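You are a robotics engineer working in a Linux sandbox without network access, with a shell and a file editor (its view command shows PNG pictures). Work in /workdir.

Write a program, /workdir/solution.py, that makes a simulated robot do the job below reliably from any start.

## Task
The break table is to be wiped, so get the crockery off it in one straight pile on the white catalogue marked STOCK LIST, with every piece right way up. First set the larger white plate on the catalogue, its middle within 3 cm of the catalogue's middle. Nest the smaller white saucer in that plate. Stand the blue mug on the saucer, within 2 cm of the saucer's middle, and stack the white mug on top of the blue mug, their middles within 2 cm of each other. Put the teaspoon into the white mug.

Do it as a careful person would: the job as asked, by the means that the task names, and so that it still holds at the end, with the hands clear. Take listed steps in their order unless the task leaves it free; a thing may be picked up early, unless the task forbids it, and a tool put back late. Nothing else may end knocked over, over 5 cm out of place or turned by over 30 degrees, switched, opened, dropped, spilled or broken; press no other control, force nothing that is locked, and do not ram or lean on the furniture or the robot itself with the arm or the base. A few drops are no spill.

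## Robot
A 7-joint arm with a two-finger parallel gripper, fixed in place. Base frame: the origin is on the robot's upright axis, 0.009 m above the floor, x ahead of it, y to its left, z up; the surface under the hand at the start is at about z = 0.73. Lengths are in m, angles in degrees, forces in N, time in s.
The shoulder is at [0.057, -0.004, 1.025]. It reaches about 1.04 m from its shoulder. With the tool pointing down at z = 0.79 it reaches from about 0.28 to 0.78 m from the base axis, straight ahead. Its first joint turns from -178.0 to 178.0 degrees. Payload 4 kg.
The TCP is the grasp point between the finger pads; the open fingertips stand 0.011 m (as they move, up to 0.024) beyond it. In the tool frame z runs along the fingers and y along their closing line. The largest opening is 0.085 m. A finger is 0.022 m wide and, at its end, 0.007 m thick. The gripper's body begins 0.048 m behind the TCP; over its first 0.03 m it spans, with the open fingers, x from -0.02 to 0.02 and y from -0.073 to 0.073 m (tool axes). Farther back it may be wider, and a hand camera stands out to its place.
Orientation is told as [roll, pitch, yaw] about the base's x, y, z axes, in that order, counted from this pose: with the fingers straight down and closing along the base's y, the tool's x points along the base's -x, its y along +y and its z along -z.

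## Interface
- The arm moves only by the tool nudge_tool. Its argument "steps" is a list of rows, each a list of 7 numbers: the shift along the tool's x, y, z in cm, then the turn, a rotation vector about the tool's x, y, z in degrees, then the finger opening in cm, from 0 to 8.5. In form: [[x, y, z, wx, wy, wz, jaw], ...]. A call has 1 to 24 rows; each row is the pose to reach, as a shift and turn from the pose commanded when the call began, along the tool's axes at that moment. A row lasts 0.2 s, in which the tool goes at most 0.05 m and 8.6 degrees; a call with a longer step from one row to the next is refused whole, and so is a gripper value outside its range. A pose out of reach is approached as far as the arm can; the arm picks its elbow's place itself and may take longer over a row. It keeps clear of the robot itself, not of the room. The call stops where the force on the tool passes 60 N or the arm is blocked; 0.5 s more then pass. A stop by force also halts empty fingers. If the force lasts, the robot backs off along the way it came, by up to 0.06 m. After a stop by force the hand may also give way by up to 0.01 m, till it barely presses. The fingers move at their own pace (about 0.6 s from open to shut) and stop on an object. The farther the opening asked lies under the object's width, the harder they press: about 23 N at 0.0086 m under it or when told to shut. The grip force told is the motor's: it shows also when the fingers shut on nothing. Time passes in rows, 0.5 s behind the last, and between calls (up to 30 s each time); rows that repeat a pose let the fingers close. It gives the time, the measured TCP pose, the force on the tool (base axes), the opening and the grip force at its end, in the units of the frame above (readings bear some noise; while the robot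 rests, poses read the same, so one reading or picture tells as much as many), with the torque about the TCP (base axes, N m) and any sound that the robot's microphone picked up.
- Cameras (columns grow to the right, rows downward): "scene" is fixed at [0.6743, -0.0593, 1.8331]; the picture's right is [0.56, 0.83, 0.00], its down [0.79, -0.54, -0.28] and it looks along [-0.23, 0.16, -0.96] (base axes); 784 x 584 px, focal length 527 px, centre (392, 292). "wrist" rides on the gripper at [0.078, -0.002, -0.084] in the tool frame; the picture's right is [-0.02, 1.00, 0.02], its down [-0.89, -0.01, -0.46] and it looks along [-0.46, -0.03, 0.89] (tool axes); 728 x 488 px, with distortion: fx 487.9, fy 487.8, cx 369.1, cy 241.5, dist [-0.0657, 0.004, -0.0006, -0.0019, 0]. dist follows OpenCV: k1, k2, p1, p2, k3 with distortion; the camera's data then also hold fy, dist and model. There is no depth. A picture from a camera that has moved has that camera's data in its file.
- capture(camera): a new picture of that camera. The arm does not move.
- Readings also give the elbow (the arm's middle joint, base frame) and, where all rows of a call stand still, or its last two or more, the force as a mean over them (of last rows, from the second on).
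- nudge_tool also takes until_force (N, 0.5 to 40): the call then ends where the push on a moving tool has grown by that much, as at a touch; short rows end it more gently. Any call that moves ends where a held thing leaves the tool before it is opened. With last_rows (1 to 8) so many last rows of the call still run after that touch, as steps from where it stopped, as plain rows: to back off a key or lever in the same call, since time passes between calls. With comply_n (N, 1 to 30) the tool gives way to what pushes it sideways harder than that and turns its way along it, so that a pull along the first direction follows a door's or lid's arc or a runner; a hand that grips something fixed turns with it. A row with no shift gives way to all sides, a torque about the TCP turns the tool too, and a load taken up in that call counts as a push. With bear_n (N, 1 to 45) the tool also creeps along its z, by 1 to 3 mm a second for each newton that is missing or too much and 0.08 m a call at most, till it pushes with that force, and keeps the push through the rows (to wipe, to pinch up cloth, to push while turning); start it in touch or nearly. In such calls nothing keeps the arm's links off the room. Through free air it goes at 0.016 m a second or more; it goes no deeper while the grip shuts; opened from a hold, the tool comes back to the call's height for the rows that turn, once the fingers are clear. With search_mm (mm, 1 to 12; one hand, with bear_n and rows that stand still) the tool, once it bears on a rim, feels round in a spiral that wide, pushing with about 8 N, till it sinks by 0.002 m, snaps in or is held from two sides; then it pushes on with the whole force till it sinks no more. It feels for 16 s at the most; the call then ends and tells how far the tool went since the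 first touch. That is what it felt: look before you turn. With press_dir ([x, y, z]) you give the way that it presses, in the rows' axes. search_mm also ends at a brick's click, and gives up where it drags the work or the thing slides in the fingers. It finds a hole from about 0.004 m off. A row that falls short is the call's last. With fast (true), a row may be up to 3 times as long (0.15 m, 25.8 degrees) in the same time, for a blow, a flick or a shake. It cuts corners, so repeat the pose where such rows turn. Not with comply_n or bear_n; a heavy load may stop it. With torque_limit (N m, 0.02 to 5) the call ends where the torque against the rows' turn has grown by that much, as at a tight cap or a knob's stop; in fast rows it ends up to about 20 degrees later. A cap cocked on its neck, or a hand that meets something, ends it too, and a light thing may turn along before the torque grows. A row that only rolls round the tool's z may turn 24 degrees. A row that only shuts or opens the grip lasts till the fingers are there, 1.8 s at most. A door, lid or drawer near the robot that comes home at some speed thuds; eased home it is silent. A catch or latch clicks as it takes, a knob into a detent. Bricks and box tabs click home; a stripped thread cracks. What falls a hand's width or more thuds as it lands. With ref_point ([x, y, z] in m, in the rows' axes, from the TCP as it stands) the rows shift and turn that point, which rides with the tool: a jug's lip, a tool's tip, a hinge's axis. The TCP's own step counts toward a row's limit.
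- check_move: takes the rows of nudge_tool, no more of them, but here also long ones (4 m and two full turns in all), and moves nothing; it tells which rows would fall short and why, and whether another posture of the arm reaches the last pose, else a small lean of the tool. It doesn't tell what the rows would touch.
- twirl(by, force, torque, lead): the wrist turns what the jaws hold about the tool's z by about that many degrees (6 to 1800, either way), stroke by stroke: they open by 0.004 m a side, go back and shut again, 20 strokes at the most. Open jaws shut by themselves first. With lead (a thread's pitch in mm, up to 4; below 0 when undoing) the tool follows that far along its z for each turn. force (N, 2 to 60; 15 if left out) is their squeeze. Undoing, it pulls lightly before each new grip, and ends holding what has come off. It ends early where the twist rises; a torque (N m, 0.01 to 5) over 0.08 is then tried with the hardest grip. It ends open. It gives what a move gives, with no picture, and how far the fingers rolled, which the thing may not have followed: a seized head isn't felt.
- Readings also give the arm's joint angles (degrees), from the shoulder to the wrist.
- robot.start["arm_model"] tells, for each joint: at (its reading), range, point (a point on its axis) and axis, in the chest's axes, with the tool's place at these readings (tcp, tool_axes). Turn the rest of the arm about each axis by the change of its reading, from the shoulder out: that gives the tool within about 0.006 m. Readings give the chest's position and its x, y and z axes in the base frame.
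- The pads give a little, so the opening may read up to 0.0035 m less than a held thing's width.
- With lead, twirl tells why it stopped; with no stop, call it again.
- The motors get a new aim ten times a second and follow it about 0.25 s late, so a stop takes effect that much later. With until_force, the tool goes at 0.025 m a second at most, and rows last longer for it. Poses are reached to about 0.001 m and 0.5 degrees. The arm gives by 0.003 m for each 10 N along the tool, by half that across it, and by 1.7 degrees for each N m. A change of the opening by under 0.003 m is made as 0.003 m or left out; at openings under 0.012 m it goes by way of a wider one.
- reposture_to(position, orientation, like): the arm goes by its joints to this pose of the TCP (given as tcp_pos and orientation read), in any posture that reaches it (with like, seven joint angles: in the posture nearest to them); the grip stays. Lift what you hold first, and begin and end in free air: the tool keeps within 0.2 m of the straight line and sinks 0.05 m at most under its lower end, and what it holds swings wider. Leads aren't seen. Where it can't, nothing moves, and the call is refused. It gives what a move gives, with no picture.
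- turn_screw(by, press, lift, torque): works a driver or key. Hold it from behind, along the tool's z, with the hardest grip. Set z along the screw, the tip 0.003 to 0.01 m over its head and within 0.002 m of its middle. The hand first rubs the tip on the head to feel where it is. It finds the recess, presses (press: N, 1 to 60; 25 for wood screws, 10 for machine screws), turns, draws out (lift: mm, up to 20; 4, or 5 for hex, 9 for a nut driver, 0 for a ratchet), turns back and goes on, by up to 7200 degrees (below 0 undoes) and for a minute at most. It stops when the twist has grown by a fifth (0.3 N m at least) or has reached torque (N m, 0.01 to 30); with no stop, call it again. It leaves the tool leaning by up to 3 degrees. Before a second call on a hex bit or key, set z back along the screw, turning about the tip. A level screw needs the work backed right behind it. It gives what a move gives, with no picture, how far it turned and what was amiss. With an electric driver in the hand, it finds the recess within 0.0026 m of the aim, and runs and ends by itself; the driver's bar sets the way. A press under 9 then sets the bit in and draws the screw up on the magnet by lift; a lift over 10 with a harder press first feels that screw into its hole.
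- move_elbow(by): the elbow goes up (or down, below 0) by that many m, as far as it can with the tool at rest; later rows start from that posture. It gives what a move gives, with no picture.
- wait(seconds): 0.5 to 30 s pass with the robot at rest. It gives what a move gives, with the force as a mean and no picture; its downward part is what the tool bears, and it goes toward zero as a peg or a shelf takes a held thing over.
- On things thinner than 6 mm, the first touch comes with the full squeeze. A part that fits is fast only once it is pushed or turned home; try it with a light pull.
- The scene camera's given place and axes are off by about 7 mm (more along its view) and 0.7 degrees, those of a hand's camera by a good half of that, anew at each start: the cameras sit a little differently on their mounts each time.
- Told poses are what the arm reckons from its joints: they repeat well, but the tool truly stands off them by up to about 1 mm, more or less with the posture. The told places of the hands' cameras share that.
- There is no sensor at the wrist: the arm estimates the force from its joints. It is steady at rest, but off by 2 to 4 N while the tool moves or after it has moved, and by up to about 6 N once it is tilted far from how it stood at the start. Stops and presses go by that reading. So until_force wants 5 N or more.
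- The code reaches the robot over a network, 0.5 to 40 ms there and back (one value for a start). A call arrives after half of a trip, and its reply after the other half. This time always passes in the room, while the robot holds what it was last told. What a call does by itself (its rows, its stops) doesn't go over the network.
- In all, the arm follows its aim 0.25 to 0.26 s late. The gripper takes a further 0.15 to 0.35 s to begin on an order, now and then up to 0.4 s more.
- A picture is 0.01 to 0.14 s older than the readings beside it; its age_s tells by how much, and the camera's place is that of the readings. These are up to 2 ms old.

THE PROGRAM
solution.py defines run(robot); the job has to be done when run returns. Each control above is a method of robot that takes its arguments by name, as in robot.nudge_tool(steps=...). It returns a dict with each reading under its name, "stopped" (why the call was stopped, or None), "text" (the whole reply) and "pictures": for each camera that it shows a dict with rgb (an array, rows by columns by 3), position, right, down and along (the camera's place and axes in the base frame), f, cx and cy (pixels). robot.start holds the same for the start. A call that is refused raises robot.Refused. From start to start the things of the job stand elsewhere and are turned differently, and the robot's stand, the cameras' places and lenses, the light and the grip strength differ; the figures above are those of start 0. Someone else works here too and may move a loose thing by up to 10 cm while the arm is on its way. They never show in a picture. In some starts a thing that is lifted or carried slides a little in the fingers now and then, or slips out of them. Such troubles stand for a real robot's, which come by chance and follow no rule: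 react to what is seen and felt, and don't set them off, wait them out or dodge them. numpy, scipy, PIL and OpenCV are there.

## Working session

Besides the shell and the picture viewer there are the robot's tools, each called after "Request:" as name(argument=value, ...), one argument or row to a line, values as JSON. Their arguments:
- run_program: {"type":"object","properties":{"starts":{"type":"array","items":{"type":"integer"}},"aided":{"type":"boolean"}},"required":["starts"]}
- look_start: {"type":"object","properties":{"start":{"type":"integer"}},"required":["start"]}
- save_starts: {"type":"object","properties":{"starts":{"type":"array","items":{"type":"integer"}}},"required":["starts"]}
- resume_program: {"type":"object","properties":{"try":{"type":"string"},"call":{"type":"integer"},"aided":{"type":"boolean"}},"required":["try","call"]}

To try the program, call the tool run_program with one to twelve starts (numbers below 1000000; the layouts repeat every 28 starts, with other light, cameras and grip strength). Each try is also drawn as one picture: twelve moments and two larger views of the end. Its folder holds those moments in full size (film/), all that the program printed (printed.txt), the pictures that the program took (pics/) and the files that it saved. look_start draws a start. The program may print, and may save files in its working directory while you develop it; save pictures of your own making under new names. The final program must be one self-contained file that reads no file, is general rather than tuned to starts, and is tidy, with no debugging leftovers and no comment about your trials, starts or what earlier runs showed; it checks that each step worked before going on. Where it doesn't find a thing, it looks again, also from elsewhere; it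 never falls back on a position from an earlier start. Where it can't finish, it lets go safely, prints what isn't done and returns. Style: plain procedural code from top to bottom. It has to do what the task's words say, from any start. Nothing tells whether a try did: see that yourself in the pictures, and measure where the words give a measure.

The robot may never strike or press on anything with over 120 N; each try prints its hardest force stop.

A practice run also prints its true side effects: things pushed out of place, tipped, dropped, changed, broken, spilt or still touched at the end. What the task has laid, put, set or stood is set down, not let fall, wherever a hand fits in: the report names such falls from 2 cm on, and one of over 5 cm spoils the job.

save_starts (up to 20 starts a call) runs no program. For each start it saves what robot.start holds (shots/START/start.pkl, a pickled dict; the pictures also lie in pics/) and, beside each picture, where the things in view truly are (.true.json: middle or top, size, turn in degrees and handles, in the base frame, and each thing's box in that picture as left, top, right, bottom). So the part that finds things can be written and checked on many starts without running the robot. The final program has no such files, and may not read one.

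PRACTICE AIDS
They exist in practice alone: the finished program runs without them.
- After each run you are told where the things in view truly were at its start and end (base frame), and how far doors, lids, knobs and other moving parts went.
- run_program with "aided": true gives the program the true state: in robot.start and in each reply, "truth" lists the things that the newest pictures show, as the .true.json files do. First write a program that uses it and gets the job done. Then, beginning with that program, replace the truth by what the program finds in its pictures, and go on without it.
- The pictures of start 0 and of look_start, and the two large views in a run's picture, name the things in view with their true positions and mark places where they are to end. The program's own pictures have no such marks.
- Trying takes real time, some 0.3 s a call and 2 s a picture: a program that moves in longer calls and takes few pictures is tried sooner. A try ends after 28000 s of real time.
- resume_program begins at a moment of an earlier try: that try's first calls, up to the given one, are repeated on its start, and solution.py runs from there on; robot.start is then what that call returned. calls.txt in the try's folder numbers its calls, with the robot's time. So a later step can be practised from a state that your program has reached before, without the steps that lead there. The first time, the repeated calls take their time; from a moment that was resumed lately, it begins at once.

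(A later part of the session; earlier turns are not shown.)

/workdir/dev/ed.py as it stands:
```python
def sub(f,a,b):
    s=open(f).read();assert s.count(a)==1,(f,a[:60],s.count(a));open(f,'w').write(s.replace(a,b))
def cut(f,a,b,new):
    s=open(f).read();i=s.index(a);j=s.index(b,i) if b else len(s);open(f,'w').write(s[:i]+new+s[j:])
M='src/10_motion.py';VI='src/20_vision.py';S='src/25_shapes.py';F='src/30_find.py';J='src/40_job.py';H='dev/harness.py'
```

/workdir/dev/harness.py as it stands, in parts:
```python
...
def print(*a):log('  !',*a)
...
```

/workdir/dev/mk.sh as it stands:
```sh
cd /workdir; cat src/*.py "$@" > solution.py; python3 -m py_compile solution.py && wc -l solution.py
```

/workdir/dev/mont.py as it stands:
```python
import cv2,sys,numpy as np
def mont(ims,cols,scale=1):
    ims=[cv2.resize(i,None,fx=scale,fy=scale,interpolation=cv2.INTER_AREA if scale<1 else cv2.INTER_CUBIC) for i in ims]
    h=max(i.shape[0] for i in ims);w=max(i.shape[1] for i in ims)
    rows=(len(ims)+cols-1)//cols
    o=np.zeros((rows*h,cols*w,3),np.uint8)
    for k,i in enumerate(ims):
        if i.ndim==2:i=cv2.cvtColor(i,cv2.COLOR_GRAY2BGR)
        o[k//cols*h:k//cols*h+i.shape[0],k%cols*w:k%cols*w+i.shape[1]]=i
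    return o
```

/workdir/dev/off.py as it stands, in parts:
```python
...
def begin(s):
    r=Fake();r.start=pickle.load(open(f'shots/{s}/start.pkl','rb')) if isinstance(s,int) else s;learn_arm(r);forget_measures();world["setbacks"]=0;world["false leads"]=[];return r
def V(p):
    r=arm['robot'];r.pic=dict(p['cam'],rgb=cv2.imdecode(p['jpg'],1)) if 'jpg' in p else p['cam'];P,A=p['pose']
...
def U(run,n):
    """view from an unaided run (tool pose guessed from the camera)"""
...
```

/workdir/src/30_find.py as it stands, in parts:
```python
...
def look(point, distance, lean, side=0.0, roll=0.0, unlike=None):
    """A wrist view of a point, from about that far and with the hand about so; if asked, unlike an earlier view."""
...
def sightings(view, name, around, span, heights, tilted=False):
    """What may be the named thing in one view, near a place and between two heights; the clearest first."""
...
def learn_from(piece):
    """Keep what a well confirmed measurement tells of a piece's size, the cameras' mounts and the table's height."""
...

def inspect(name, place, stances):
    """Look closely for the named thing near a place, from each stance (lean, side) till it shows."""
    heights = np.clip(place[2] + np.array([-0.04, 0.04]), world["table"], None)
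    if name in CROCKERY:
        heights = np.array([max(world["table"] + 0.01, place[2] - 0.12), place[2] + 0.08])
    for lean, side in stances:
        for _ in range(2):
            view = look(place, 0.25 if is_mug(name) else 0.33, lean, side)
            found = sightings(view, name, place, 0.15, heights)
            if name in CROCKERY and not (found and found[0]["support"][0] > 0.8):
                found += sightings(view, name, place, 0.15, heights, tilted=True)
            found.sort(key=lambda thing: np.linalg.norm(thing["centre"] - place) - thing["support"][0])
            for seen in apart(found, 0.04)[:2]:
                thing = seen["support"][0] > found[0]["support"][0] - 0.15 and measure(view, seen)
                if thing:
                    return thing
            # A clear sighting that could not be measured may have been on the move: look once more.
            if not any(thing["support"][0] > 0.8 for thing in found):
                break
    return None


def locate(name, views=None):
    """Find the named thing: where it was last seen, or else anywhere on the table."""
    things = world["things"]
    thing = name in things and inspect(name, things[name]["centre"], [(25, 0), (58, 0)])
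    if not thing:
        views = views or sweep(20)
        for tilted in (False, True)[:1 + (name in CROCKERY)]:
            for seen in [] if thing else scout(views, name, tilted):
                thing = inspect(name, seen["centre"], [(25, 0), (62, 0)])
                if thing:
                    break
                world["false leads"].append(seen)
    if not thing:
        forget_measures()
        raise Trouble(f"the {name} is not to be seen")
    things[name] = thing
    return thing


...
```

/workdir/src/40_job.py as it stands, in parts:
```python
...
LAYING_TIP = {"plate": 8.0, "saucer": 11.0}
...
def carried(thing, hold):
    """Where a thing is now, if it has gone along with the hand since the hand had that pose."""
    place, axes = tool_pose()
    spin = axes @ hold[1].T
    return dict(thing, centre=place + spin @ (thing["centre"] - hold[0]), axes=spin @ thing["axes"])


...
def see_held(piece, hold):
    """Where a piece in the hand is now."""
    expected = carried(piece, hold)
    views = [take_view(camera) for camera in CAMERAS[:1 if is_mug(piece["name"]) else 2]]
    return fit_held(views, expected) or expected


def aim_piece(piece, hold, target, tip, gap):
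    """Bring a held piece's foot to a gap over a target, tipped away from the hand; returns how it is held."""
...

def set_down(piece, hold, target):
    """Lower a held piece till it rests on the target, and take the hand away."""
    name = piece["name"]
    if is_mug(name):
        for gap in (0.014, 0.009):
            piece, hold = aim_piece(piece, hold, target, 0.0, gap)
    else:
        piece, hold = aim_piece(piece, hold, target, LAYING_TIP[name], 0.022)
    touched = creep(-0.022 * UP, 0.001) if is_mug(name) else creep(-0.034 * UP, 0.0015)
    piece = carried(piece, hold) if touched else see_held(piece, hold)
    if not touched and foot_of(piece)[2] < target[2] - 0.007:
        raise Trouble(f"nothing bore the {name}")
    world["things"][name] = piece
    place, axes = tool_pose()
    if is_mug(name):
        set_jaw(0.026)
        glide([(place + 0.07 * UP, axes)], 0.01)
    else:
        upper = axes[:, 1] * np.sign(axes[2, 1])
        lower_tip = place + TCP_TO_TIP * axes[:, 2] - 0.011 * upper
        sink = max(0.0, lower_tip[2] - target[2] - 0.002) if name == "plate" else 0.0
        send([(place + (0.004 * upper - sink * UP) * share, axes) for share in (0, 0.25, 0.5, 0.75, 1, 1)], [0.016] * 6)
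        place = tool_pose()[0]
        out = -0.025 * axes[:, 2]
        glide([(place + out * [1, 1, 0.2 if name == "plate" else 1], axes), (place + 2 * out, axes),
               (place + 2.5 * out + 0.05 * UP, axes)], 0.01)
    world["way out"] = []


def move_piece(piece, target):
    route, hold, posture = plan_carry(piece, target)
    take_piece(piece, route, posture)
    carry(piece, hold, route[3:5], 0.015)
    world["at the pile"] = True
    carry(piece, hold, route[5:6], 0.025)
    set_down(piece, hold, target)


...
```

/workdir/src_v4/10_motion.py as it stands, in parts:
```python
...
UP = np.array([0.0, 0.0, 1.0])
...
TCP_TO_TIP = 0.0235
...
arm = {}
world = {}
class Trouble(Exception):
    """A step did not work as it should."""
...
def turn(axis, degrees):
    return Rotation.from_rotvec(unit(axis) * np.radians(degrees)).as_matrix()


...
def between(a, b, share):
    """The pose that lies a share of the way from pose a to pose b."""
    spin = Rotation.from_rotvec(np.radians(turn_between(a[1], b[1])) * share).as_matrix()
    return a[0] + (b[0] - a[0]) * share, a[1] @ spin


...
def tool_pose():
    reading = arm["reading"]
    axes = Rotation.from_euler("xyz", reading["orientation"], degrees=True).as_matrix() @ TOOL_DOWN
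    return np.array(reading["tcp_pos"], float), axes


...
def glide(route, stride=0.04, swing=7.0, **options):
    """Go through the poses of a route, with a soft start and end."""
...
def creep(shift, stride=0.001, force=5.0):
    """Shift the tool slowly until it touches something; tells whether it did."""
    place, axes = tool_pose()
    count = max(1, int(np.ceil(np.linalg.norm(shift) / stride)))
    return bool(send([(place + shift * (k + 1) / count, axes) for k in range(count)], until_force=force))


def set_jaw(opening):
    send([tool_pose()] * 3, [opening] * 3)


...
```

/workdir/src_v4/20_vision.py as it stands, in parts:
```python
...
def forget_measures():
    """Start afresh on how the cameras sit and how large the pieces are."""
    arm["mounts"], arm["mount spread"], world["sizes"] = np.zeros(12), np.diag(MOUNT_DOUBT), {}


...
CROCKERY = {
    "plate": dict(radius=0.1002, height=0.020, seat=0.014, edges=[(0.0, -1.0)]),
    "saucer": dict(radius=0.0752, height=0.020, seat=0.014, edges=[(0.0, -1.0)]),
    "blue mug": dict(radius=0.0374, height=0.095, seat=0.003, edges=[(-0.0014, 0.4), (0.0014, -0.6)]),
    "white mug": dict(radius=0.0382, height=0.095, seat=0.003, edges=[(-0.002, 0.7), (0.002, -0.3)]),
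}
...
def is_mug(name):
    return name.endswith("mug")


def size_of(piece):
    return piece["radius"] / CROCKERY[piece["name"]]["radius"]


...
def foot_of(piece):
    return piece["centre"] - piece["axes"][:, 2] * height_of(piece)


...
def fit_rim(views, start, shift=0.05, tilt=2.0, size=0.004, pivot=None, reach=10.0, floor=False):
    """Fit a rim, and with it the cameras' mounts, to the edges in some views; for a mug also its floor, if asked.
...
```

```bash
cd /workdir && ls runs/023_start104/pics | sed -n 1,140p | tr '\n' ' '; cat dev/up.py
```

```text
000_scene.json 000_scene.png 000_wrist.json 000_wrist.png 005_scene.json 005_scene.png 006_wrist.json 006_wrist.png 008_wrist.json 008_wrist.png 010_wrist.json 010_wrist.png 013_wrist.json 013_wrist.png 015_wrist.json 015_wrist.png 017_wrist.json 017_wrist.png 018_scene.json 018_scene.png 024_wrist.json 024_wrist.png 027_wrist.json 027_wrist.png 029_wrist.json 029_wrist.png 032_wrist.json 032_wrist.png 035_wrist.json 035_wrist.png 037_wrist.json 037_wrist.png 040_wrist.json 040_wrist.png 044_wrist.json 044_wrist.png 050_wrist.json 050_wrist.png 051_scene.json 051_scene.png 062_wrist.json 062_wrist.png 067_wrist.json 067_wrist.png 072_wrist.json 072_wrist.png 074_wrist.json 074_wrist.png 079_wrist.json 079_wrist.png 082_wrist.json 082_wrist.png 088_wrist.json 088_wrist.png 093_wrist.json 093_wrist.png 096_wrist.json 096_wrist.png 101_wrist.json 101_wrist.png 106_wrist.json 106_wrist.png 111_wrist.json 111_wrist.png 116_wrist.json 116_wrist.png 117_scene.json 117_scene.png 124_wrist.json 124_wrist.png 128_wrist.json 128_wrist.png 133_wrist.json 133_wrist.png 138_wrist.json 138_wrist.png 141_wrist.json 141_wrist.png 147_wrist.json 147_wrist.png 148_scene.json 148_scene.png 157_wrist.json 157_wrist.png 159_wrist.json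 159_wrist.png 161_wrist.json 161_wrist.png 166_wrist.json 166_wrist.png 171_wrist.json 171_wrist.png 177_wrist.json 177_wrist.png 179_wrist.json 179_wrist.png 186_wrist.json 186_wrist.png 188_wrist.json 188_wrist.png 190_wrist.json 190_wrist.png 192_wrist.json 192_wrist.png 195_wrist.json 195_wrist.png 201_wrist.json 201_wrist.png 203_wrist.json 203_wrist.png 210_wrist.json 210_wrist.png 212_wrist.json 212_wrist.png 214_wrist.json 214_wrist.png 218_wrist.json 218_wrist.png 223_wrist.json 223_wrist.png 237_wrist.json 237_wrist.png 241_wrist.json 241_wrist.png 244_wrist.json 244_wrist.png 246_wrist.json 246_wrist.png # up.py cols scale run:call,call ...
import sys,glob,cv2;sys.path.insert(0,'dev')
from mont import mont
ims=[]
for a in sys.argv[3:]:
    r,ns=a.split(':')
    for n in ns.split(','):
        im=cv2.resize(cv2.imread(glob.glob(f'runs/{r}/pics/{int(n):03d}_*.png')[0]),(728,488));cv2.putText(im,f'{r[9:]}:{n}',(5,25),0,.9,(0,255,0),2);ims.append(im)
cv2.imwrite('pics/m.png',mont(ims,int(sys.argv[1]),float(sys.argv[2])))
```

```bash
cd /workdir && python3 dev/up.py 3 0.6 023_start104:40,44,50,51,62,82,96,111,116
```

```text
(no output)
```

View /workdir/pics/m.png

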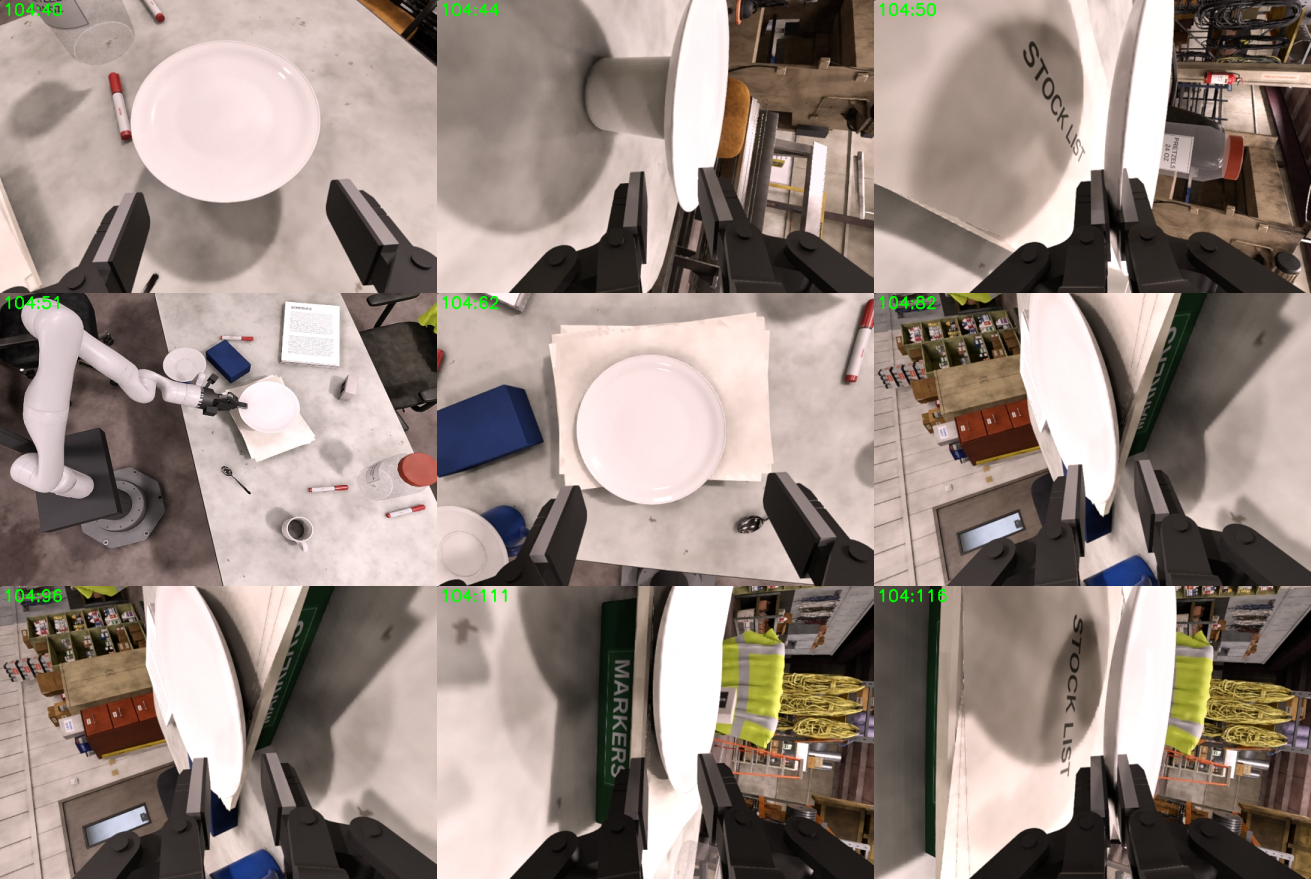

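```bash
cd /workdir && python3 - <<'E'
exec(open('dev/ed.py').read())
sub(F,'''def inspect(name, place, stances):
    """Look closely for the named thing near a place, from each stance (lean, side) till it shows."""''','''def inspect(name, place):
    """Look closely for the named thing near a place: from above, and if it doesn't show, from lower down."""''')
sub(F,'''    for lean, side in stances:
        for _ in range(2):
            view = look(place, 0.25 if is_mug(name) else 0.33, lean, side)''','''    for lean in (25, 60):
        for _ in range(2):
            view = look(place, 0.25 if is_mug(name) else 0.33, lean)''')
sub(F,'''inspect(name, things[name]["centre"], [(25, 0), (58, 0)])''','''inspect(name, things[name]["centre"])''')
sub(F,'''inspect(name, seen["centre"], [(25, 0), (62, 0)])''','''inspect(name, seen["centre"])''')
sub(F,'''        forget_measures()
        raise Trouble(f"the {name} is not to be seen")''','''        if name in CROCKERY:
            forget_measures()
        raise Trouble(f"the {name} is not to be seen")''')
E
cat > dev/t30.py <<'E'
exec(open('dev/off.py').read())
begin(20);world.update(table=.73,things={},clutter=np.zeros((0,3)))
R='023_start104'
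for a,b,c in ((74,79,82),(88,93,96),(101,106,111)):
    va,vb,vc=U(R,a),U(R,b),U(R,c)
    p=va['position']+va['along']*0.33
    s=sightings(va,'plate',p,.15,np.array([.74,.9]))[0]
    eye=va['position']
    fits=[fit_rim([va,vb],dict(s,centre=eye+(s['centre']-eye)*k,radius=s['radius']*k),tilt=5,size=.05,reach=14) for k in(.96,1,1.04)]
    f=max(fits,key=lambda f:f['support'].sum());print(f['centre'],f['support'],size_of(f));learn_from(f)
    g=fit_rim([vc],f,shift=.002,tilt=1.);print('  ',g['support'],(g['centre']-f['centre'])*1e3)
E
python3 dev/t30.py; sh dev/mk.sh dev/harness.py
```

```text
[0.7  0.09 0.82] [1.   0.83] 1.0205329424109608
   [0.52] [ 0.96 -1.51  2.55]
[0.7  0.09 0.82] [1.   0.84] 1.0314720397002597
   [0.08] [ 0.18 -0.05 -0.07]
[0.71 0.09 0.83] [0.96 0.89] 1.0183371333690192
   [0.71] [-0.24 -1.42  0.07]
1631 solution.py
```

Request:
run_program(
  starts=[104,107,102],
  aided=true,
)

```text
start 104: the program ran to its end; ended at 588 s after 209 calls; force stops 0; side effects: none; picture: runs/024_start104/film.png
truly, at the start (base frame, m): side plate middle [0.7, -0.349, 0.852], turned -91.0 degrees; stock catalogue middle [0.745, 0.071, 0.802], turned -83.0 degrees; saucer middle [0.525, 0.335, 0.851], turned -91.0 degrees; mug middle [0.524, 0.317, 0.795], turned -91.0 degrees; mug middle [0.7, -0.367, 0.795], turned -91.0 degrees; teaspoon middle [0.575, -0.129, 0.754], turned 116.0 degrees
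truly, at the end (base frame, m): side plate middle [0.747, 0.072, 0.819], turned -76.0 degrees; stock catalogue middle [0.744, 0.071, 0.803], turned -83.0 degrees; saucer middle [0.75, 0.073, 0.825], turned -135.0 degrees; mug middle [0.743, 0.056, 0.869], turned -114.0 degrees; mug middle [0.76, 0.056, 0.959], turned -60.0 degrees; teaspoon middle [0.772, 0.061, 0.983], turned 154.0 degrees
spoon: the spoon slipped out of the fingers|Done.|VERDICT ok [3, 3, 1, 1, 23] [16, 6, 44, 90, 24] [0, 0, 0, 0, 4, 65] cpu 100

start 107: the program ran to its end; ended at 569 s after 201 calls; force stops 0; side effects: none; picture: runs/024_start107/film.png
truly, at the start (base frame, m): side plate middle [0.72, -0.18, 0.824], turned -83.0 degrees; stock catalogue middle [0.706, 0.229, 0.775], turned -75.0 degrees; saucer middle [0.458, 0.454, 0.822], turned -83.0 degrees; mug middle [0.46, 0.436, 0.768], turned -83.0 degrees; mug middle [0.722, -0.197, 0.768], turned -83.0 degrees; teaspoon middle [0.454, 0.179, 0.729], turned 90.0 degrees
truly, at the end (base frame, m): side plate middle [0.71, 0.227, 0.792], turned -43.0 degrees; stock catalogue middle [0.705, 0.229, 0.776], turned -75.0 degrees; saucer middle [0.712, 0.231, 0.798], turned -113.0 degrees; mug middle [0.707, 0.215, 0.84], turned -104.0 degrees; mug middle [0.721, 0.218, 0.928], turned -57.0 degrees; teaspoon middle [0.732, 0.23, 0.95], turned 166.0 degrees
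Done.|VERDICT ok [5, 4, 1, 1, 21] [16, 6, 42, 88, 22] [0, 0, 0, 0, 2, 65] cpu 124

start 102: the program ran to its end; ended at 560 s after 196 calls; force stops 0; side effects: none; picture: runs/024_start102/film.png
truly, at the start (base frame, m): side plate middle [0.637, -0.414, 0.829], turned -89.0 degrees; stock catalogue middle [0.668, -0.005, 0.78], turned -81.0 degrees; saucer middle [0.447, 0.246, 0.827], turned -90.0 degrees; mug middle [0.447, 0.229, 0.773], turned -89.0 degrees; teaspoon middle [0.479, -0.083, 0.734], turned 2.0 degrees; pencil box middle [0.632, 0.256, 0.754], turned -64.0 degrees
truly, at the end (base frame, m): side plate middle [0.658, -0.011, 0.797], turned -50.0 degrees; stock catalogue middle [0.668, -0.005, 0.781], turned -81.0 degrees; saucer middle [0.66, -0.009, 0.803], turned -140.0 degrees; mug middle [0.66, -0.027, 0.845], turned -91.0 degrees; mug middle [0.669, -0.025, 0.933], turned -59.0 degrees; teaspoon middle [0.671, -0.029, 0.955], turned 118.0 degrees
Done.|VERDICT ok [12, 3, 1, 1, 22] [16, 6, 42, 88, 22] [0, 0, 0, 0, 3, 64] cpu 119
```

```bash
cd /workdir && for s in 102 104; do grep -n -m1 -A16 'send take_piece' runs/024_start$s/log.txt | cut -c1-230; sed -n '/held.*plate/,/measure.*plate/p' runs/024_start$s/log.txt | tail -n +8 | head -12| cut -c1-230; echo; done
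```

```text
26: 139.4     send take_piece [0.5014, -0.3786, 0.9057] F [-1.9, -0.4, -1.6] o 0.026 0.0  
27- 141.1     send take_piece [0.5019, -0.3776, 0.8553] F [-1.0, -1.3, -2.6] o 0.026 0.2  
28- 143.9     send take_piece [0.5465, -0.3913, 0.8357] F [-1.8, 0.6, -1.4] o 0.026 0.1  
29- 145.4     send take_piece [0.5458, -0.3923, 0.8361] F [-1.5, -1.3, -2.2] o 0.0048 26.2  
30- 147.2     send carry [0.5459, -0.3898, 0.8696] F [-1.9, -1.1, -5.8] o 0.0048 26.1  
31- 151.1     send carry [0.5842, -0.0452, 0.8665] F [-1.4, -1.9, -5.4] o 0.0048 26.1  
32- 151.1 held 16 plate [0.67, -0.001, 0.864] err [ 2.4  0.8 -1.9] tilt 2.2/3 yaw 91 sup [1.   0.75] su 0.7 size 0.962 | expected err [ 3.6 -2.7  2.2] tilt 0.1/3 yaw 89
33- 154.1     send carry [0.5882, -0.0467, 0.8435] F [-1.0, -1.3, -4.8] o 0.0048 25.7  
34- 158.4     send set_down [0.5881, -0.0468, 0.8199] F [-0.6, 0.0, -2.3] o 0.0048 25.5 stopped in row 19: the force on the tool changed by as much as was ask 
35- 160.5     send set_down [0.5896, -0.0461, 0.8162] F [-2.2, -1.8, -2.4] o 0.016 0.9  
36- 163.9   ~ set_down side plate world [-14.  -7.  -2.] hand [ -1. -55.  75.] yaw -49.0 -50.0 tilt 2 0
37- 163.9     send set_down [0.5392, -0.0688, 0.8961] F [-2.1, 0.1, -0.7] o 0.016 0.1  
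38- 172.8     reposture [-2. 14. -1. 82.  0. 58.  1.] None
39- 184.8     reposture [-34.  15.   8. 100. 119. -69. -74.] None
40- 186.9 measure 18 plate [0.657, -0.011, 0.804] err [-0.1  0.2 -2.3] tilt 1.8/0 yaw 50 sup [0.82 0.82] su 1.0 size 0.962
41- 198.7     reposture [ 25.  -2.  -7. 100.  -0.  56.   1.] None
42- 210.2     reposture [-27.   4.  -4. 114. 125. -78. -64.] None
 184.8     reposture [-34.  15.   8. 100. 119. -69. -74.] None
 186.9 measure 18 plate [0.657, -0.011, 0.804] err [-0.1  0.2 -2.3] tilt 1.8/0 yaw 50 sup [0.82 0.82] su 1.0 size 0.962

20: 108.9     send take_piece [0.5978, -0.2448, 0.9305] F [1.9, 1.0, -1.4] o 0.0263 0.0  
21- 110.6     send take_piece [0.597, -0.2458, 0.8801] F [1.8, 0.4, -1.2] o 0.0263 0.0  
22- 113.4     send take_piece [0.6294, -0.2776, 0.8603] F [1.1, 0.9, -1.5] o 0.0263 0.0  
23- 115.1     send take_piece [0.6295, -0.2778, 0.8609] F [1.8, 0.6, 0.3] o 0.0044 37.1  
24- 116.8     send carry [0.6294, -0.2774, 0.8944] F [2.8, 1.4, -6.0] o 0.0044 37.1  
25- 121.2   ~ carry side plate world [ 40. 423.  -2.] hand [ 2. -2. -5.] yaw -92.0 -65.0 tilt 2 2
26- 121.2     send carry [0.6494, 0.1036, 0.8908] F [1.6, 0.8, -7.5] o 0.0044 37.6  
27- 121.2 held 16 plate [0.745, 0.075, 0.891] err [ 4.4  0.8 -0.5] tilt 2.2/2 yaw 94 sup [1.   0.83] su 0.5 size 0.998 | expected err [ 3.3 -3.   1.9] tilt 0.4/2 yaw 91
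28- 124.2     send carry [0.6508, 0.0982, 0.8635] F [1.8, 1.1, -6.0] o 0.0044 37.4  
29- 128.1     send set_down [0.651, 0.098, 0.8434] F [-0.7, 1.8, -3.9] o 0.0044 36.8 stopped in row 17: the force on the tool changed by as much as was ask 
30- 130.2     send set_down [0.6527, 0.0979, 0.8371] F [0.4, 2.0, -2.9] o 0.0159 1.1  
31- 133.7   ~ set_down side plate world [-53.  22.  33.] hand [  4. -43.  20.] yaw -66.0 -68.0 tilt 2 32
32- 133.7     send set_down [0.6024, 0.1155, 0.9177] F [1.8, 1.3, -5.5] o 0.0159 0.8  
33- 136.3   ~ locate side plate world [-30.  10. -35.] hand [   5. -240.  101.] yaw -68.0 -62.0 tilt 32 0
34- 145.5     reposture [ 6. 25.  1. 62. -1. 67.  1.] None
35- 157.1     reposture [  16.    2.  -15.  105. -136.  -44.  115.] None
36- 160.0 measure 18 plate [0.658, 0.101, 0.827] err [-0.1  0.3 -2.2] tilt 1.3/0 yaw 62 sup [1.   0.84] su 1.3 size 0.998
 145.5     reposture [ 6. 25.  1. 62. -1. 67.  1.] None
 157.1     reposture [  16.    2.  -15.  105. -136.  -44.  115.] None
 160.0 measure 18 plate [0.658, 0.101, 0.827] err [-0.1  0.3 -2.2] tilt 1.3/0 yaw 62 sup [1.   0.84] su 1.3 size 0.998
 205.0 held 24 plate [0.745, 0.072, 0.881] err [-1.7  0.8 -0. ] tilt 1.4/1 yaw 61 sup [1.   0.85] su 1.1 size 0.998 | expected err [-3.   1.5  1.6] tilt 0.4/1 yaw 63
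 208.4     send carry [0.6602, 0.0211, 0.8667] F [-1.6, -0.7, -6.3] o 0.0044 36.7  
 213.5   ~ set_down side plate world [  1.   0. -22.] hand [ 1. -8. -4.] yaw -76.0 -76.0 tilt 9 2
 213.5     send set_down [0.6603, 0.0211, 0.8341] F [-1.3, -0.2, -1.9] o 0.0048 38.3  
 213.5 held 26 plate [0.749, 0.066, 0.833] err [ 2.6 -5.6  2.4] tilt 1.9/2 yaw 52 sup [0.75 1.  ] su 1.7 size 0.998 | expected err [-1.4  0.6 -8.4] tilt 7.3/2 yaw 61
 217.4     send set_down [0.6622, 0.0224, 0.8356] F [-0.9, -0.2, -4.3] o 0.0159 0.3  
 220.9     send set_down [0.6166, -0.0054, 0.9186] F [-2.5, 0.5, -4.0] o 0.0159 0.1  
 233.7     reposture [ 3. 26. -4. 61.  2. 68. -1.] None
 238.1 measure 28 plate [0.746, 0.071, 0.827] err [-1.  -0.3 -2.1] tilt 2.1/0 yaw 76 sup [0.97 0.79] su 2.6 size 1.001
```

```bash
cd /workdir && for d in runs/01[5-9]_* runs/02[124]_*; do grep -h '~ set_down \(side plate\|saucer\)' $d/log.txt 2>/dev/null | sed "s|^|${d#runs/} |" ; done | awk '{$2="";$3="";$4="";print}' | cut -c1-130 | head -90; ls -d runs/01[5-9]_* runs/02[124]_* | wc -l; grep -n ' 12[0-9]\.[0-9] s\| 13[0-4]\.[0-9] s' runs/024_start104/calls.txt; grep -n ' 15[0-9]\.[0-9] s\| 16[0-4]\.[0-9] s' runs/024_start102/calls.txt
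```

```text
016_start14    saucer world [ 3. 0. -22.] hand [ 0. -7. -2.] yaw -107.0 -107.0 tilt 11 3
016_start15    saucer world [ 1. 0. -19.] hand [-1. -6. -2.] yaw -111.0 -112.0 tilt 12 5
016_start17    side plate world [ 1. 0. -22.] hand [-0. 6. -2.] yaw -64.0 -64.0 tilt 8 2
016_start17    saucer world [ 1. 0. -19.] hand [ 0. -7. -2.] yaw -151.0 -151.0 tilt 11 3
016_start19    side plate world [ 1. 0. -21.] hand [-1. 10. -3.] yaw -49.0 -50.0 tilt 9 1
016_start19    side plate world [ 3. -1. -7.] hand [-0. 12. -4.] yaw -56.0 -55.0 tilt 14 5
016_start19    side plate world [ 0. 0. -4.] hand [-0. 2. -3.] yaw -55.0 -56.0 tilt 5 0
016_start19    saucer world [ 1. 1. -20.] hand [-0. -7. -2.] yaw -124.0 -125.0 tilt 11 4
016_start20    side plate world [ 1. 0. -22.] hand [-1. 8. -4.] yaw -66.0 -65.0 tilt 8 1
016_start20    saucer world [ 2. 0. -18.] hand [ 1. -5. -2.] yaw -135.0 -135.0 tilt 11 4
016_start21    saucer world [ 1. 1. -19.] hand [-0. -6. -2.] yaw -140.0 -140.0 tilt 11 3
016_start23    saucer world [ 2. 1. -19.] hand [-0. -6. -1.] yaw -138.0 -138.0 tilt 11 4
016_start24    side plate world [ 1. 1. -22.] hand [ 1. 8. -3.] yaw -44.0 -44.0 tilt 8 1
016_start24    saucer world [ 1. 0. -19.] hand [ 0. -6. -2.] yaw -154.0 -154.0 tilt 12 4
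016_start26    side plate world [ 1. 0. -4.] hand [-1. 3. -2.] yaw -60.0 -60.0 tilt 7 2
016_start26    saucer world [ 1. -1. -16.] hand [ 1. -8. -2.] yaw -112.0 -112.0 tilt 11 3
016_start27    side plate world [ 1. 1. -5.] hand [-0. 5. -3.] yaw -56.0 -56.0 tilt 7 0
016_start27    saucer world [ 2. 1. -18.] hand [ 0. -7. -2.] yaw -130.0 -130.0 tilt 12 4
016_start3    side plate world [ -5. 0. -19.] hand [-1. -1. -5.] yaw -44.0 -44.0 tilt 8 7
016_start3    saucer world [ 2. 1. -20.] hand [-0. -6. -1.] yaw -128.0 -128.0 tilt 11 4
016_start5    saucer world [ 1. 1. -20.] hand [-1. -6. -3.] yaw -132.0 -132.0 tilt 11 4
017_start28    saucer world [ 1. 1. -21.] hand [-0. -6. -2.] yaw -148.0 -148.0 tilt 12 4
017_start29    side plate world [ 0. 1. -5.] hand [-0. -5. -4.] yaw -83.0 -83.0 tilt 6 0
017_start29    saucer world [ 2. 1. -21.] hand [ 0. -6. -2.] yaw -99.0 -99.0 tilt 12 4
017_start30    side plate world [ 1. -1. -5.] hand [ 0. 5. -2.] yaw -86.0 -86.0 tilt 6 0
017_start30    saucer world [ 2. 0. -16.] hand [ 0. -8. -3.] yaw -97.0 -97.0 tilt 11 3
017_start30    saucer world [ 2. -2. -14.] hand [ 0. -10. -3.] yaw -52.0 -52.0 tilt 11 2
017_start31    side plate world [ 1. 0. -4.] hand [-0. 3. -2.] yaw -43.0 -43.0 tilt 6 1
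017_start31    saucer world [ 2. 0. -18.] hand [-0. 7. -3.] yaw -69.0 -69.0 tilt 11 3
017_start32    side plate world [ 1. 1. -20.] hand [ 0. 5. -2.] yaw -34.0 -33.0 tilt 8 3
017_start32    side plate world [-4. -1. 4.] hand [ -2. -20. -18.] yaw -6.0 -5.0 tilt 10 2
017_start32    saucer world [ 3. 1. -17.] hand [-0. -6. -2.] yaw -101.0 -102.0 tilt 12 4
017_start32    side plate world [-4. -1. 3.] hand [ -2. -19. -16.] yaw -7.0 -6.0 tilt 11 0
017_start32    saucer world [ 2. 1. -15.] hand [ 0. -7. -2.] yaw -87.0 -88.0 tilt 11 4
017_start33    side plate world [ 1. 0. -23.] hand [-0. 8. -4.] yaw -72.0 -72.0 tilt 8 1
017_start33    saucer world [ 1. 0. -22.] hand [ 0. -6. -3.] yaw -131.0 -131.0 tilt 12 3
017_start33    saucer world [0. 2. 3.] hand [ 5. -2. -11.] yaw -140.0 -142.0 tilt 16 23
017_start34    side plate world [ 1. 1. -18.] hand [ 1. 10. -4.] yaw -24.0 -23.0 tilt 8 1
017_start34    saucer world [ 1. 0. -18.] hand [ 0. -6. -2.] yaw -129.0 -129.0 tilt 12 4
017_start35    side plate world [ 0. 1. -21.] hand [ 1. 3. -1.] yaw -60.0 -60.0 tilt 8 5
017_start35    side plate world [-13. -9. -1.] hand [ -1. -55. 75.] yaw -60.0 -61.0 tilt 2 0
017_start35    side plate world [ 3. -3. -8.] hand [-1. 17. -5.] yaw -25.0 -27.0 tilt 12 0
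017_start35    saucer world [ 2. 0. -18.] hand [ 1. 8. -2.] yaw -71.0 -71.0 tilt 11 1
017_start36    side plate world [-13. -10. -1.] hand [ -2. -55. 74.] yaw -19.0 -20.0 tilt 1 0
017_start36    saucer world [ 2. 2. -20.] hand [ 0. -10. -3.] yaw -82.0 -83.0 tilt 11 1
017_start37    side plate world [ 1. 0. -22.] hand [-0. 12. -6.] yaw -41.0 -40.0 tilt 8 0
017_start37    saucer world [ 1. 3. -16.] hand [ 0. -11. -3.] yaw -86.0 -86.0 tilt 12 0
017_start37    saucer world [ 2. 0. -16.] hand [-0. 7. -2.] yaw -131.0 -131.0 tilt 11 3
017_start38    side plate world [ 1. 1. -21.] hand [ 1. 8. -4.] yaw -48.0 -48.0 tilt 8 2
017_start38    saucer world [ 2. 1. -22.] hand [ 0. -8. -2.] yaw -124.0 -125.0 tilt 12 2
017_start39    side plate world [ 1. 1. -20.] hand [ 1. 7. -3.] yaw -71.0 -71.0 tilt 8 2
017_start39    saucer world [ 1. 0. -16.] hand [-0. -6. -3.] yaw -117.0 -117.0 tilt 12 5
018_start40    saucer world [ 1. 2. -21.] hand [-1. -6. -2.] yaw -125.0 -125.0 tilt 11 4
018_start41    saucer world [ 1. 1. -20.] hand [-0. -6. -2.] yaw -117.0 -118.0 tilt 12 5
018_start42    side plate world [ 1. 0. -24.] hand [-1. 7. -3.] yaw -43.0 -43.0 tilt 9 2
018_start42    saucer world [ 1. 1. -20.] hand [-1. -5. -2.] yaw -108.0 -108.0 tilt 11 4
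018_start43    side plate world [ 0. 0. -22.] hand [-1. 8. -4.] yaw -48.0 -48.0 tilt 8 1
018_start43    saucer world [ 2. 0. -20.] hand [ 1. -6. -2.] yaw -111.0 -112.0 tilt 12 4
018_start44    side plate world [ 2. 1. -4.] hand [-1. -4. -1.] yaw -41.0 -41.0 tilt 7 1
018_start44    saucer world [ 1. 1. -19.] hand [-1. -6. -2.] yaw -146.0 -146.0 tilt 12 4
018_start45    side plate world [ 1. -1. -18.] hand [-1. 4. -1.] yaw -62.0 -62.0 tilt 9 5
018_start45    saucer world [ 1. 0. -17.] hand [-0. -6. -2.] yaw -152.0 -152.0 tilt 11 5
018_start46    side plate world [ 0. 0. -18.] hand [ 0. 5. -2.] yaw -23.0 -23.0 tilt 9 3
018_start46    saucer world [ 2. 1. -15.] hand [ 0. -8. -2.] yaw -142.0 -142.0 tilt 11 2
018_start47    side plate world [ 0. 0. -22.] hand [-0. 7. -3.] yaw -49.0 -49.0 tilt 8 1
018_start47    saucer world [ 1. 1. -17.] hand [-0. -6. -2.] yaw -123.0 -123.0 tilt 11 4
018_start48    side plate world [ 1. 0. -21.] hand [-0. 6. -3.] yaw -66.0 -65.0 tilt 8 2
018_start48    saucer world [ 1. 1. -17.] hand [-1. -6. -2.] yaw -135.0 -136.0 tilt 11 4
018_start49    saucer world [ 1. 0. -20.] hand [-0. -5. -2.] yaw -139.0 -139.0 tilt 12 4
018_start50    saucer world [ 1. 0. -20.] hand [ 0. -7. -2.] yaw -121.0 -121.0 tilt 12 4
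018_start51    saucer world [ 2. 1. -18.] hand [ 0. -6. -2.] yaw -138.0 -138.0 tilt 12 4
019_start52    side plate world [ 1. 0. -23.] hand [ 0. 8. -3.] yaw -44.0 -44.0 tilt 8 0
019_start52    saucer world [ 2. 1. -18.] hand [ 1. -7. -2.] yaw -129.0 -129.0 tilt 12 4
019_start53    side plate world [ 0. 1. -21.] hand [ 0. 4. -2.] yaw -51.0 -51.0 tilt 8 4
019_start53    saucer world [ 2. 1. -19.] hand [-0. -7. -2.] yaw -112.0 -112.0 tilt 11 3
019_start54    saucer world [ 1. -1. -18.] hand [ 1. -6. -2.] yaw -110.0 -110.0 tilt 11 4
019_start55    side plate world [ 1. 0. -22.] hand [ 0. 9. -4.] yaw -57.0 -57.0 tilt 8 1
019_start55    saucer world [ 1. 0. -20.] hand [ 0. -5. -2.] yaw -131.0 -132.0 tilt 12 4
019_start56    saucer world [ 0. 0. -20.] hand [ 0. -5. -1.] yaw -142.0 -143.0 tilt 11 5
019_start57    saucer world [ 1. 0. -20.] hand [ 0. -6. -1.] yaw -128.0 -128.0 tilt 12 5
019_start58    side plate world [ 2. 0. -21.] hand [-1. -8. -3.] yaw -87.0 -87.0 tilt 8 1
019_start58    saucer world [ 2. 0. -18.] hand [ 0. -6. -2.] yaw -102.0 -101.0 tilt 11 4
019_start59    side plate world [ 1. 0. -5.] hand [ 1. 3. -2.] yaw -44.0 -43.0 tilt 7 1
019_start59    saucer world [ 2. 1. -21.] hand [ 0. -6. -1.] yaw -129.0 -129.0 tilt 12 4
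019_start60    side plate world [ 1. 0. -20.] hand [-0. 5. -2.] yaw -34.0 -34.0 tilt 8 3
019_start60    saucer world [ 2. 1. -18.] hand [ 0. -8. -2.] yaw -127.0 -128.0 tilt 11 2
019_start61    saucer world [ 1. 1. -20.] hand [-1. -6. -2.] yaw -132.0 -132.0 tilt 12 4
019_start62    side plate world [ 2. 1. -4.] hand [ 0. 5. -2.] yaw -35.0 -35.0 tilt 6 1
019_start62    saucer world [ 2. 1. -18.] hand [-0. -6. -2.] yaw -129.0 -130.0 tilt 12 5
019_start72    side plate world [ 1. 0. -5.] hand [ 1. -6. -4.] yaw -42.0 -42.0 tilt 7 0
66
39:39 121.2 s nudge_tool
40:40 121.2 s capture
41:41 121.2 s capture
42:42 124.2 s nudge_tool
43:43 128.1 s nudge_tool
44:44 130.2 s nudge_tool
45:45 133.7 s nudge_tool
47:47 151.1 s nudge_tool
48:48 151.1 s capture
49:49 151.1 s capture
50:50 154.1 s nudge_tool
51:51 158.4 s nudge_tool
52:52 160.5 s nudge_tool
53:53 163.9 s nudge_tool
```

```bash
cd /workdir && python3 - <<'E'
exec(open('dev/ed.py').read())
cut(J,'def set_down(','def move_piece(','''def leave_dish(name, target):
    """Open the fingers round the brim of a dish that rests on a target, and draw them away."""
    place, axes = tool_pose()
    upper, out = axes[:, 1] * np.sign(axes[2, 1]), -0.025 * axes[:, 2]
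    lower_tip = place + TCP_TO_TIP * axes[:, 2] - 0.011 * upper
    sink = max(0.0, lower_tip[2] - target[2] - 0.002) if name == "plate" else 0.0
    send([(place + (0.004 * upper - sink * UP) * share, axes) for share in (0, 0.25, 0.5, 0.75, 1, 1)], [0.016] * 6)
    if name == "plate":
        # The brim still lies on the lower pad: steepen that, so that the plate slides off and is not dragged along.
        pivot, spin = lower_tip - sink * UP, turn(np.cross(UP, axes[:, 2]), 18)
        steep = pivot + out * [0.35, 0.35, 0] + spin @ (place + 0.01 * upper - lower_tip), spin @ axes
        send([between(tool_pose(), steep, share) for share in (0.15, 0.4, 0.65, 0.85, 1)], np.linspace(0.016, 0.028, 5))
    place, axes = tool_pose()
    glide([(place + out * [1, 1, 0.2 if name == "plate" else 1], axes), (place + 2 * out, axes),
           (place + 2.5 * out + 0.05 * UP, axes)], 0.01)


def set_down(piece, hold, target):
    """Lower a held piece till it rests on the target, and take the hand away."""
    name = piece["name"]
    if is_mug(name):
        for gap in (0.014, 0.009):
            piece, hold = aim_piece(piece, hold, target, 0.0, gap)
    else:
        piece, hold = aim_piece(piece, hold, target, LAYING_TIP[name], 0.022)
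    touched = creep(-0.022 * UP, 0.001) if is_mug(name) else creep(-0.034 * UP, 0.0015)
    piece = carried(piece, hold) if touched else see_held(piece, hold)
    if not touched and foot_of(piece)[2] < target[2] - 0.007:
        raise Trouble(f"nothing bore the {name}")
    world["things"][name] = piece
    if is_mug(name):
        place, axes = tool_pose()
        set_jaw(0.026)
        glide([(place + 0.07 * UP, axes)], 0.01)
    else:
        leave_dish(name, target)
    world["way out"] = []


''')
E
cat > dev/x6.py <<'E'

def run(robot):
    arm.update(robot=robot,reading=robot.start,jaw=0)
    T=lambda n:[t for t in arm['reading']['truth'] if n in t['name']][0]
    cat=T('stock');c0=np.array(T('plate')['centre']);k0=np.array(cat['centre'])
    global send
    s=send
    def send(*a,**k):
        r=s(*a,**k);R=arm['reading'];print(R['tcp_pos'],R['contact_force'],R['opening'],((T('plate')['centre']-c0)*1e3).round(),T('plate')['tilt'],((T('stock')['centre']-k0)*1e3).round(),r);return r
    leave_dish('plate',np.r_[cat['centre'][:2],cat['foot_top_z'][1]])
E
sh dev/mk.sh dev/x6.py; for s in 35 36; do grep -m1 -B3 -- '-55. 7[45]' runs/017_start$s/log.txt | cut -c1-100; done; for s in 35 36; do t=$(grep -m1 -- '-55. 7[45]' runs/017_start$s/log.txt | awk '{print $1}'); grep -B4 " $t s" runs/017_start$s/calls.txt | tr '\n' ';'; echo; done; grep 'measure.*catalogue' runs/024_start10[24]/log.txt | cut -c1-150
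```

```text
1565 solution.py


runs/024_start102/log.txt: 118.3 measure 11 catalogue [0.67, -0.004, 0.79] err [2.2 0.9 1.7] tilt 0.0/0 yaw -1 sup [0.97] su 0.0 size 0.959
runs/024_start104/log.txt:  96.2 measure 11 catalogue [0.743, 0.071, 0.811] err [-1.7  0.5  1. ] tilt 0.0/0 yaw -0 sup [0.96] su 0.0 size 1.000
```

Request:
resume_program(
  try="024_start104",
  call=43,
  aided=true,
)

```text
start 104: the program ran to its end; ended at 136 s after 3 calls; force stops 0; side effects: none; picture: runs/025_start104/film.png
truly, at the start (base frame, m): side plate middle [0.7, -0.349, 0.852], turned -91.0 degrees; stock catalogue middle [0.745, 0.071, 0.802], turned -83.0 degrees; saucer middle [0.525, 0.335, 0.851], turned -91.0 degrees; mug middle [0.524, 0.317, 0.795], turned -91.0 degrees; mug middle [0.7, -0.367, 0.795], turned -91.0 degrees; teaspoon middle [0.575, -0.129, 0.754], turned 116.0 degrees
truly, at the end (base frame, m): side plate middle [0.744, 0.068, 0.819], turned -66.0 degrees; stock catalogue middle [0.744, 0.07, 0.803], turned -83.0 degrees; saucer middle [0.525, 0.335, 0.851], turned -91.0 degrees; mug middle [0.7, -0.367, 0.795], turned -91.0 degrees; teaspoon middle [0.575, -0.129, 0.754], turned 116.0 degrees; pencil box middle [0.691, 0.355, 0.775], turned -68.0 degrees; marker pen middle [0.762, 0.468, 0.756], turned -20.0 degrees
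[0.6527, 0.0972, 0.8349] [0.1, 3.0, -2.0] 0.0159 [ 1. -1. -5.] 1 [0. 0. 0.] None
[0.6585, 0.0965, 0.8426] [0.6, 2.0, -3.5] 0.0285 [ 3. -1. -5.] 1 [ 0. -1.  0.] None
[0.6065, 0.1133, 0.9227] [1.0, 2.5, -2.9] 0.0285 [ 3. -1. -6.] 0 [ 0. -1.  0.] None
```

Request:
resume_program(
  try="024_start102",
  call=51,
  aided=true,
)

```text
start 102: the program ran to its end; ended at 170 s after 3 calls; force stops 0; side effects: none; picture: runs/026_start102/film.png
truly, at the start (base frame, m): side plate middle [0.637, -0.414, 0.829], turned -89.0 degrees; stock catalogue middle [0.668, -0.005, 0.78], turned -81.0 degrees; saucer middle [0.447, 0.246, 0.827], turned -90.0 degrees; mug middle [0.447, 0.229, 0.773], turned -89.0 degrees; teaspoon middle [0.479, -0.083, 0.734], turned 2.0 degrees; pencil box middle [0.632, 0.256, 0.754], turned -64.0 degrees
truly, at the end (base frame, m): side plate middle [0.673, -0.004, 0.797], turned -49.0 degrees; stock catalogue middle [0.668, -0.005, 0.781], turned -81.0 degrees; saucer middle [0.447, 0.246, 0.827], turned -90.0 degrees; mug middle [0.447, 0.229, 0.773], turned -89.0 degrees; mug middle [0.637, -0.431, 0.773], turned -89.0 degrees; teaspoon middle [0.479, -0.083, 0.734], turned 2.0 degrees; marker box middle [0.653, -0.024, 0.751], turned -81.0 degrees; pencil box middle [0.632, 0.256, 0.754], turned -64.0 degrees; marker pen middle [0.811, -0.384, 0.735], turned -97.0 degrees
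[0.5896, -0.0458, 0.8132] [-2.1, -1.4, -1.3] 0.016 [ 1.  1. -5.] 1 [0. 0. 0.] None
[0.5941, -0.0435, 0.8208] [-1.4, -0.5, 0.5] 0.0284 [ 3.  2. -6.] 1 [0. 0. 1.] None
[0.5442, -0.0667, 0.9016] [-1.5, -1.6, -0.4] 0.0284 [ 2.  2. -6.] 0 [0. 0. 1.] None
```

```bash
cd /workdir && sed -i "s/cat\['foot_top_z'\]\[1\]\]/cat['foot_top_z'][1]+.0035]/" dev/x6.py && sed -i 's/out \* \[0.35, 0.35, 0\]/out * [0.4, 0.4, 0]/' src/40_job.py && sh dev/mk.sh dev/x6.py; for s in 35 36; do t=$(grep -m1 -E -- '-55\. +7[45]' runs/017_start$s/log.txt | awk '{print $1}'); grep -m1 -E -B3 -- '-55\. +7[45]' runs/017_start$s/log.txt | cut -c1-100; grep -B4 " $t s" runs/017_start$s/calls.txt | tr '\n' ';'; echo; done
```

```text
1565 solution.py
 136.6   ~ set_down side plate world [  0.   1. -21.] hand [ 1.  3. -1.] yaw -60.0 -60.0 tilt 8 5
 136.6     send set_down [0.6428, 0.0054, 0.8039] F [1.4, 0.1, 0.4] o 0.0044 23.6 stopped in row 21:
 138.7     send set_down [0.6448, 0.0069, 0.8032] F [0.4, -1.1, -0.6] o 0.016 0.5  
 142.2   ~ set_down side plate world [-13.  -9.  -1.] hand [ -1. -55.  75.] yaw -60.0 -61.0 tilt 2 0
45 129.2 s capture;46 131.8 s nudge_tool;47 136.6 s nudge_tool;48 138.7 s nudge_tool;49 142.2 s nudge_tool;
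 142.2     send carry [0.6129, 0.3661, 0.8412] F [1.0, 1.8, -0.2] o 0.0046 37.3  
 146.8     send set_down [0.6126, 0.3662, 0.8164] F [1.3, 2.5, 2.6] o 0.0046 37.0 stopped in row 20:
 148.7     send set_down [0.6145, 0.3669, 0.8149] F [-0.5, 0.0, 0.7] o 0.0161 0.8  
 152.0   ~ set_down side plate world [-13. -10.  -1.] hand [ -2. -55.  74.] yaw -19.0 -20.0 tilt 1 0
46 139.5 s capture;47 142.2 s nudge_tool;48 146.8 s nudge_tool;49 148.7 s nudge_tool;50 152.0 s nudge_tool;
```

Request:
resume_program(
  try="024_start104",
  call=43,
  aided=true,
)

```text
start 104: the program ran to its end; ended at 136 s after 3 calls; force stops 0; side effects: none; picture: runs/027_start104/film.png
truly, at the start (base frame, m): side plate middle [0.7, -0.349, 0.852], turned -91.0 degrees; stock catalogue middle [0.745, 0.071, 0.802], turned -83.0 degrees; saucer middle [0.525, 0.335, 0.851], turned -91.0 degrees; mug middle [0.524, 0.317, 0.795], turned -91.0 degrees; mug middle [0.7, -0.367, 0.795], turned -91.0 degrees; teaspoon middle [0.575, -0.129, 0.754], turned 116.0 degrees
truly, at the end (base frame, m): side plate middle [0.744, 0.068, 0.819], turned -66.0 degrees; stock catalogue middle [0.744, 0.071, 0.803], turned -83.0 degrees; saucer middle [0.525, 0.335, 0.851], turned -91.0 degrees; mug middle [0.7, -0.367, 0.795], turned -91.0 degrees; teaspoon middle [0.575, -0.129, 0.754], turned 116.0 degrees; pencil box middle [0.691, 0.355, 0.775], turned -68.0 degrees; marker pen middle [0.762, 0.468, 0.756], turned -20.0 degrees
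[0.653, 0.0973, 0.8381] [0.8, 2.4, -2.4] 0.0159 [ 1. -1. -4.] 2 [0. 0. 0.] None
[0.6573, 0.0971, 0.8461] [1.1, 2.1, -3.9] 0.0285 [ 3. -1. -4.] 2 [0. 0. 0.] None
[0.6055, 0.114, 0.9269] [0.5, 2.4, -2.7] 0.0281 [ 3. -1. -6.] 0 [0. 0. 0.] None
```

Request:
resume_program(
  try="024_start102",
  call=51,
  aided=true,
)

```text
start 102: the program ran to its end; ended at 170 s after 3 calls; force stops 0; side effects: none; picture: runs/028_start102/film.png
truly, at the start (base frame, m): side plate middle [0.637, -0.414, 0.829], turned -89.0 degrees; stock catalogue middle [0.668, -0.005, 0.78], turned -81.0 degrees; saucer middle [0.447, 0.246, 0.827], turned -90.0 degrees; mug middle [0.447, 0.229, 0.773], turned -89.0 degrees; teaspoon middle [0.479, -0.083, 0.734], turned 2.0 degrees; pencil box middle [0.632, 0.256, 0.754], turned -64.0 degrees
truly, at the end (base frame, m): side plate middle [0.672, -0.005, 0.797], turned -50.0 degrees; stock catalogue middle [0.668, -0.005, 0.781], turned -81.0 degrees; saucer middle [0.447, 0.246, 0.827], turned -90.0 degrees; mug middle [0.447, 0.229, 0.773], turned -89.0 degrees; mug middle [0.637, -0.431, 0.773], turned -89.0 degrees; teaspoon middle [0.479, -0.083, 0.734], turned 2.0 degrees; marker box middle [0.653, -0.024, 0.751], turned -81.0 degrees; pencil box middle [0.632, 0.256, 0.754], turned -64.0 degrees; marker pen middle [0.811, -0.384, 0.735], turned -97.0 degrees
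[0.5898, -0.0458, 0.8166] [-2.2, -1.2, -1.7] 0.016 [ 1.  1. -4.] 3 [0. 0. 0.] None
[0.5925, -0.044, 0.8243] [-1.7, -0.8, 0.8] 0.0284 [ 2.  1. -5.] 2 [0. 0. 0.] None
[0.5435, -0.0677, 0.9054] [-1.5, -1.5, -0.6] 0.0284 [ 1.  1. -6.] 0 [0. 0. 1.] None
```

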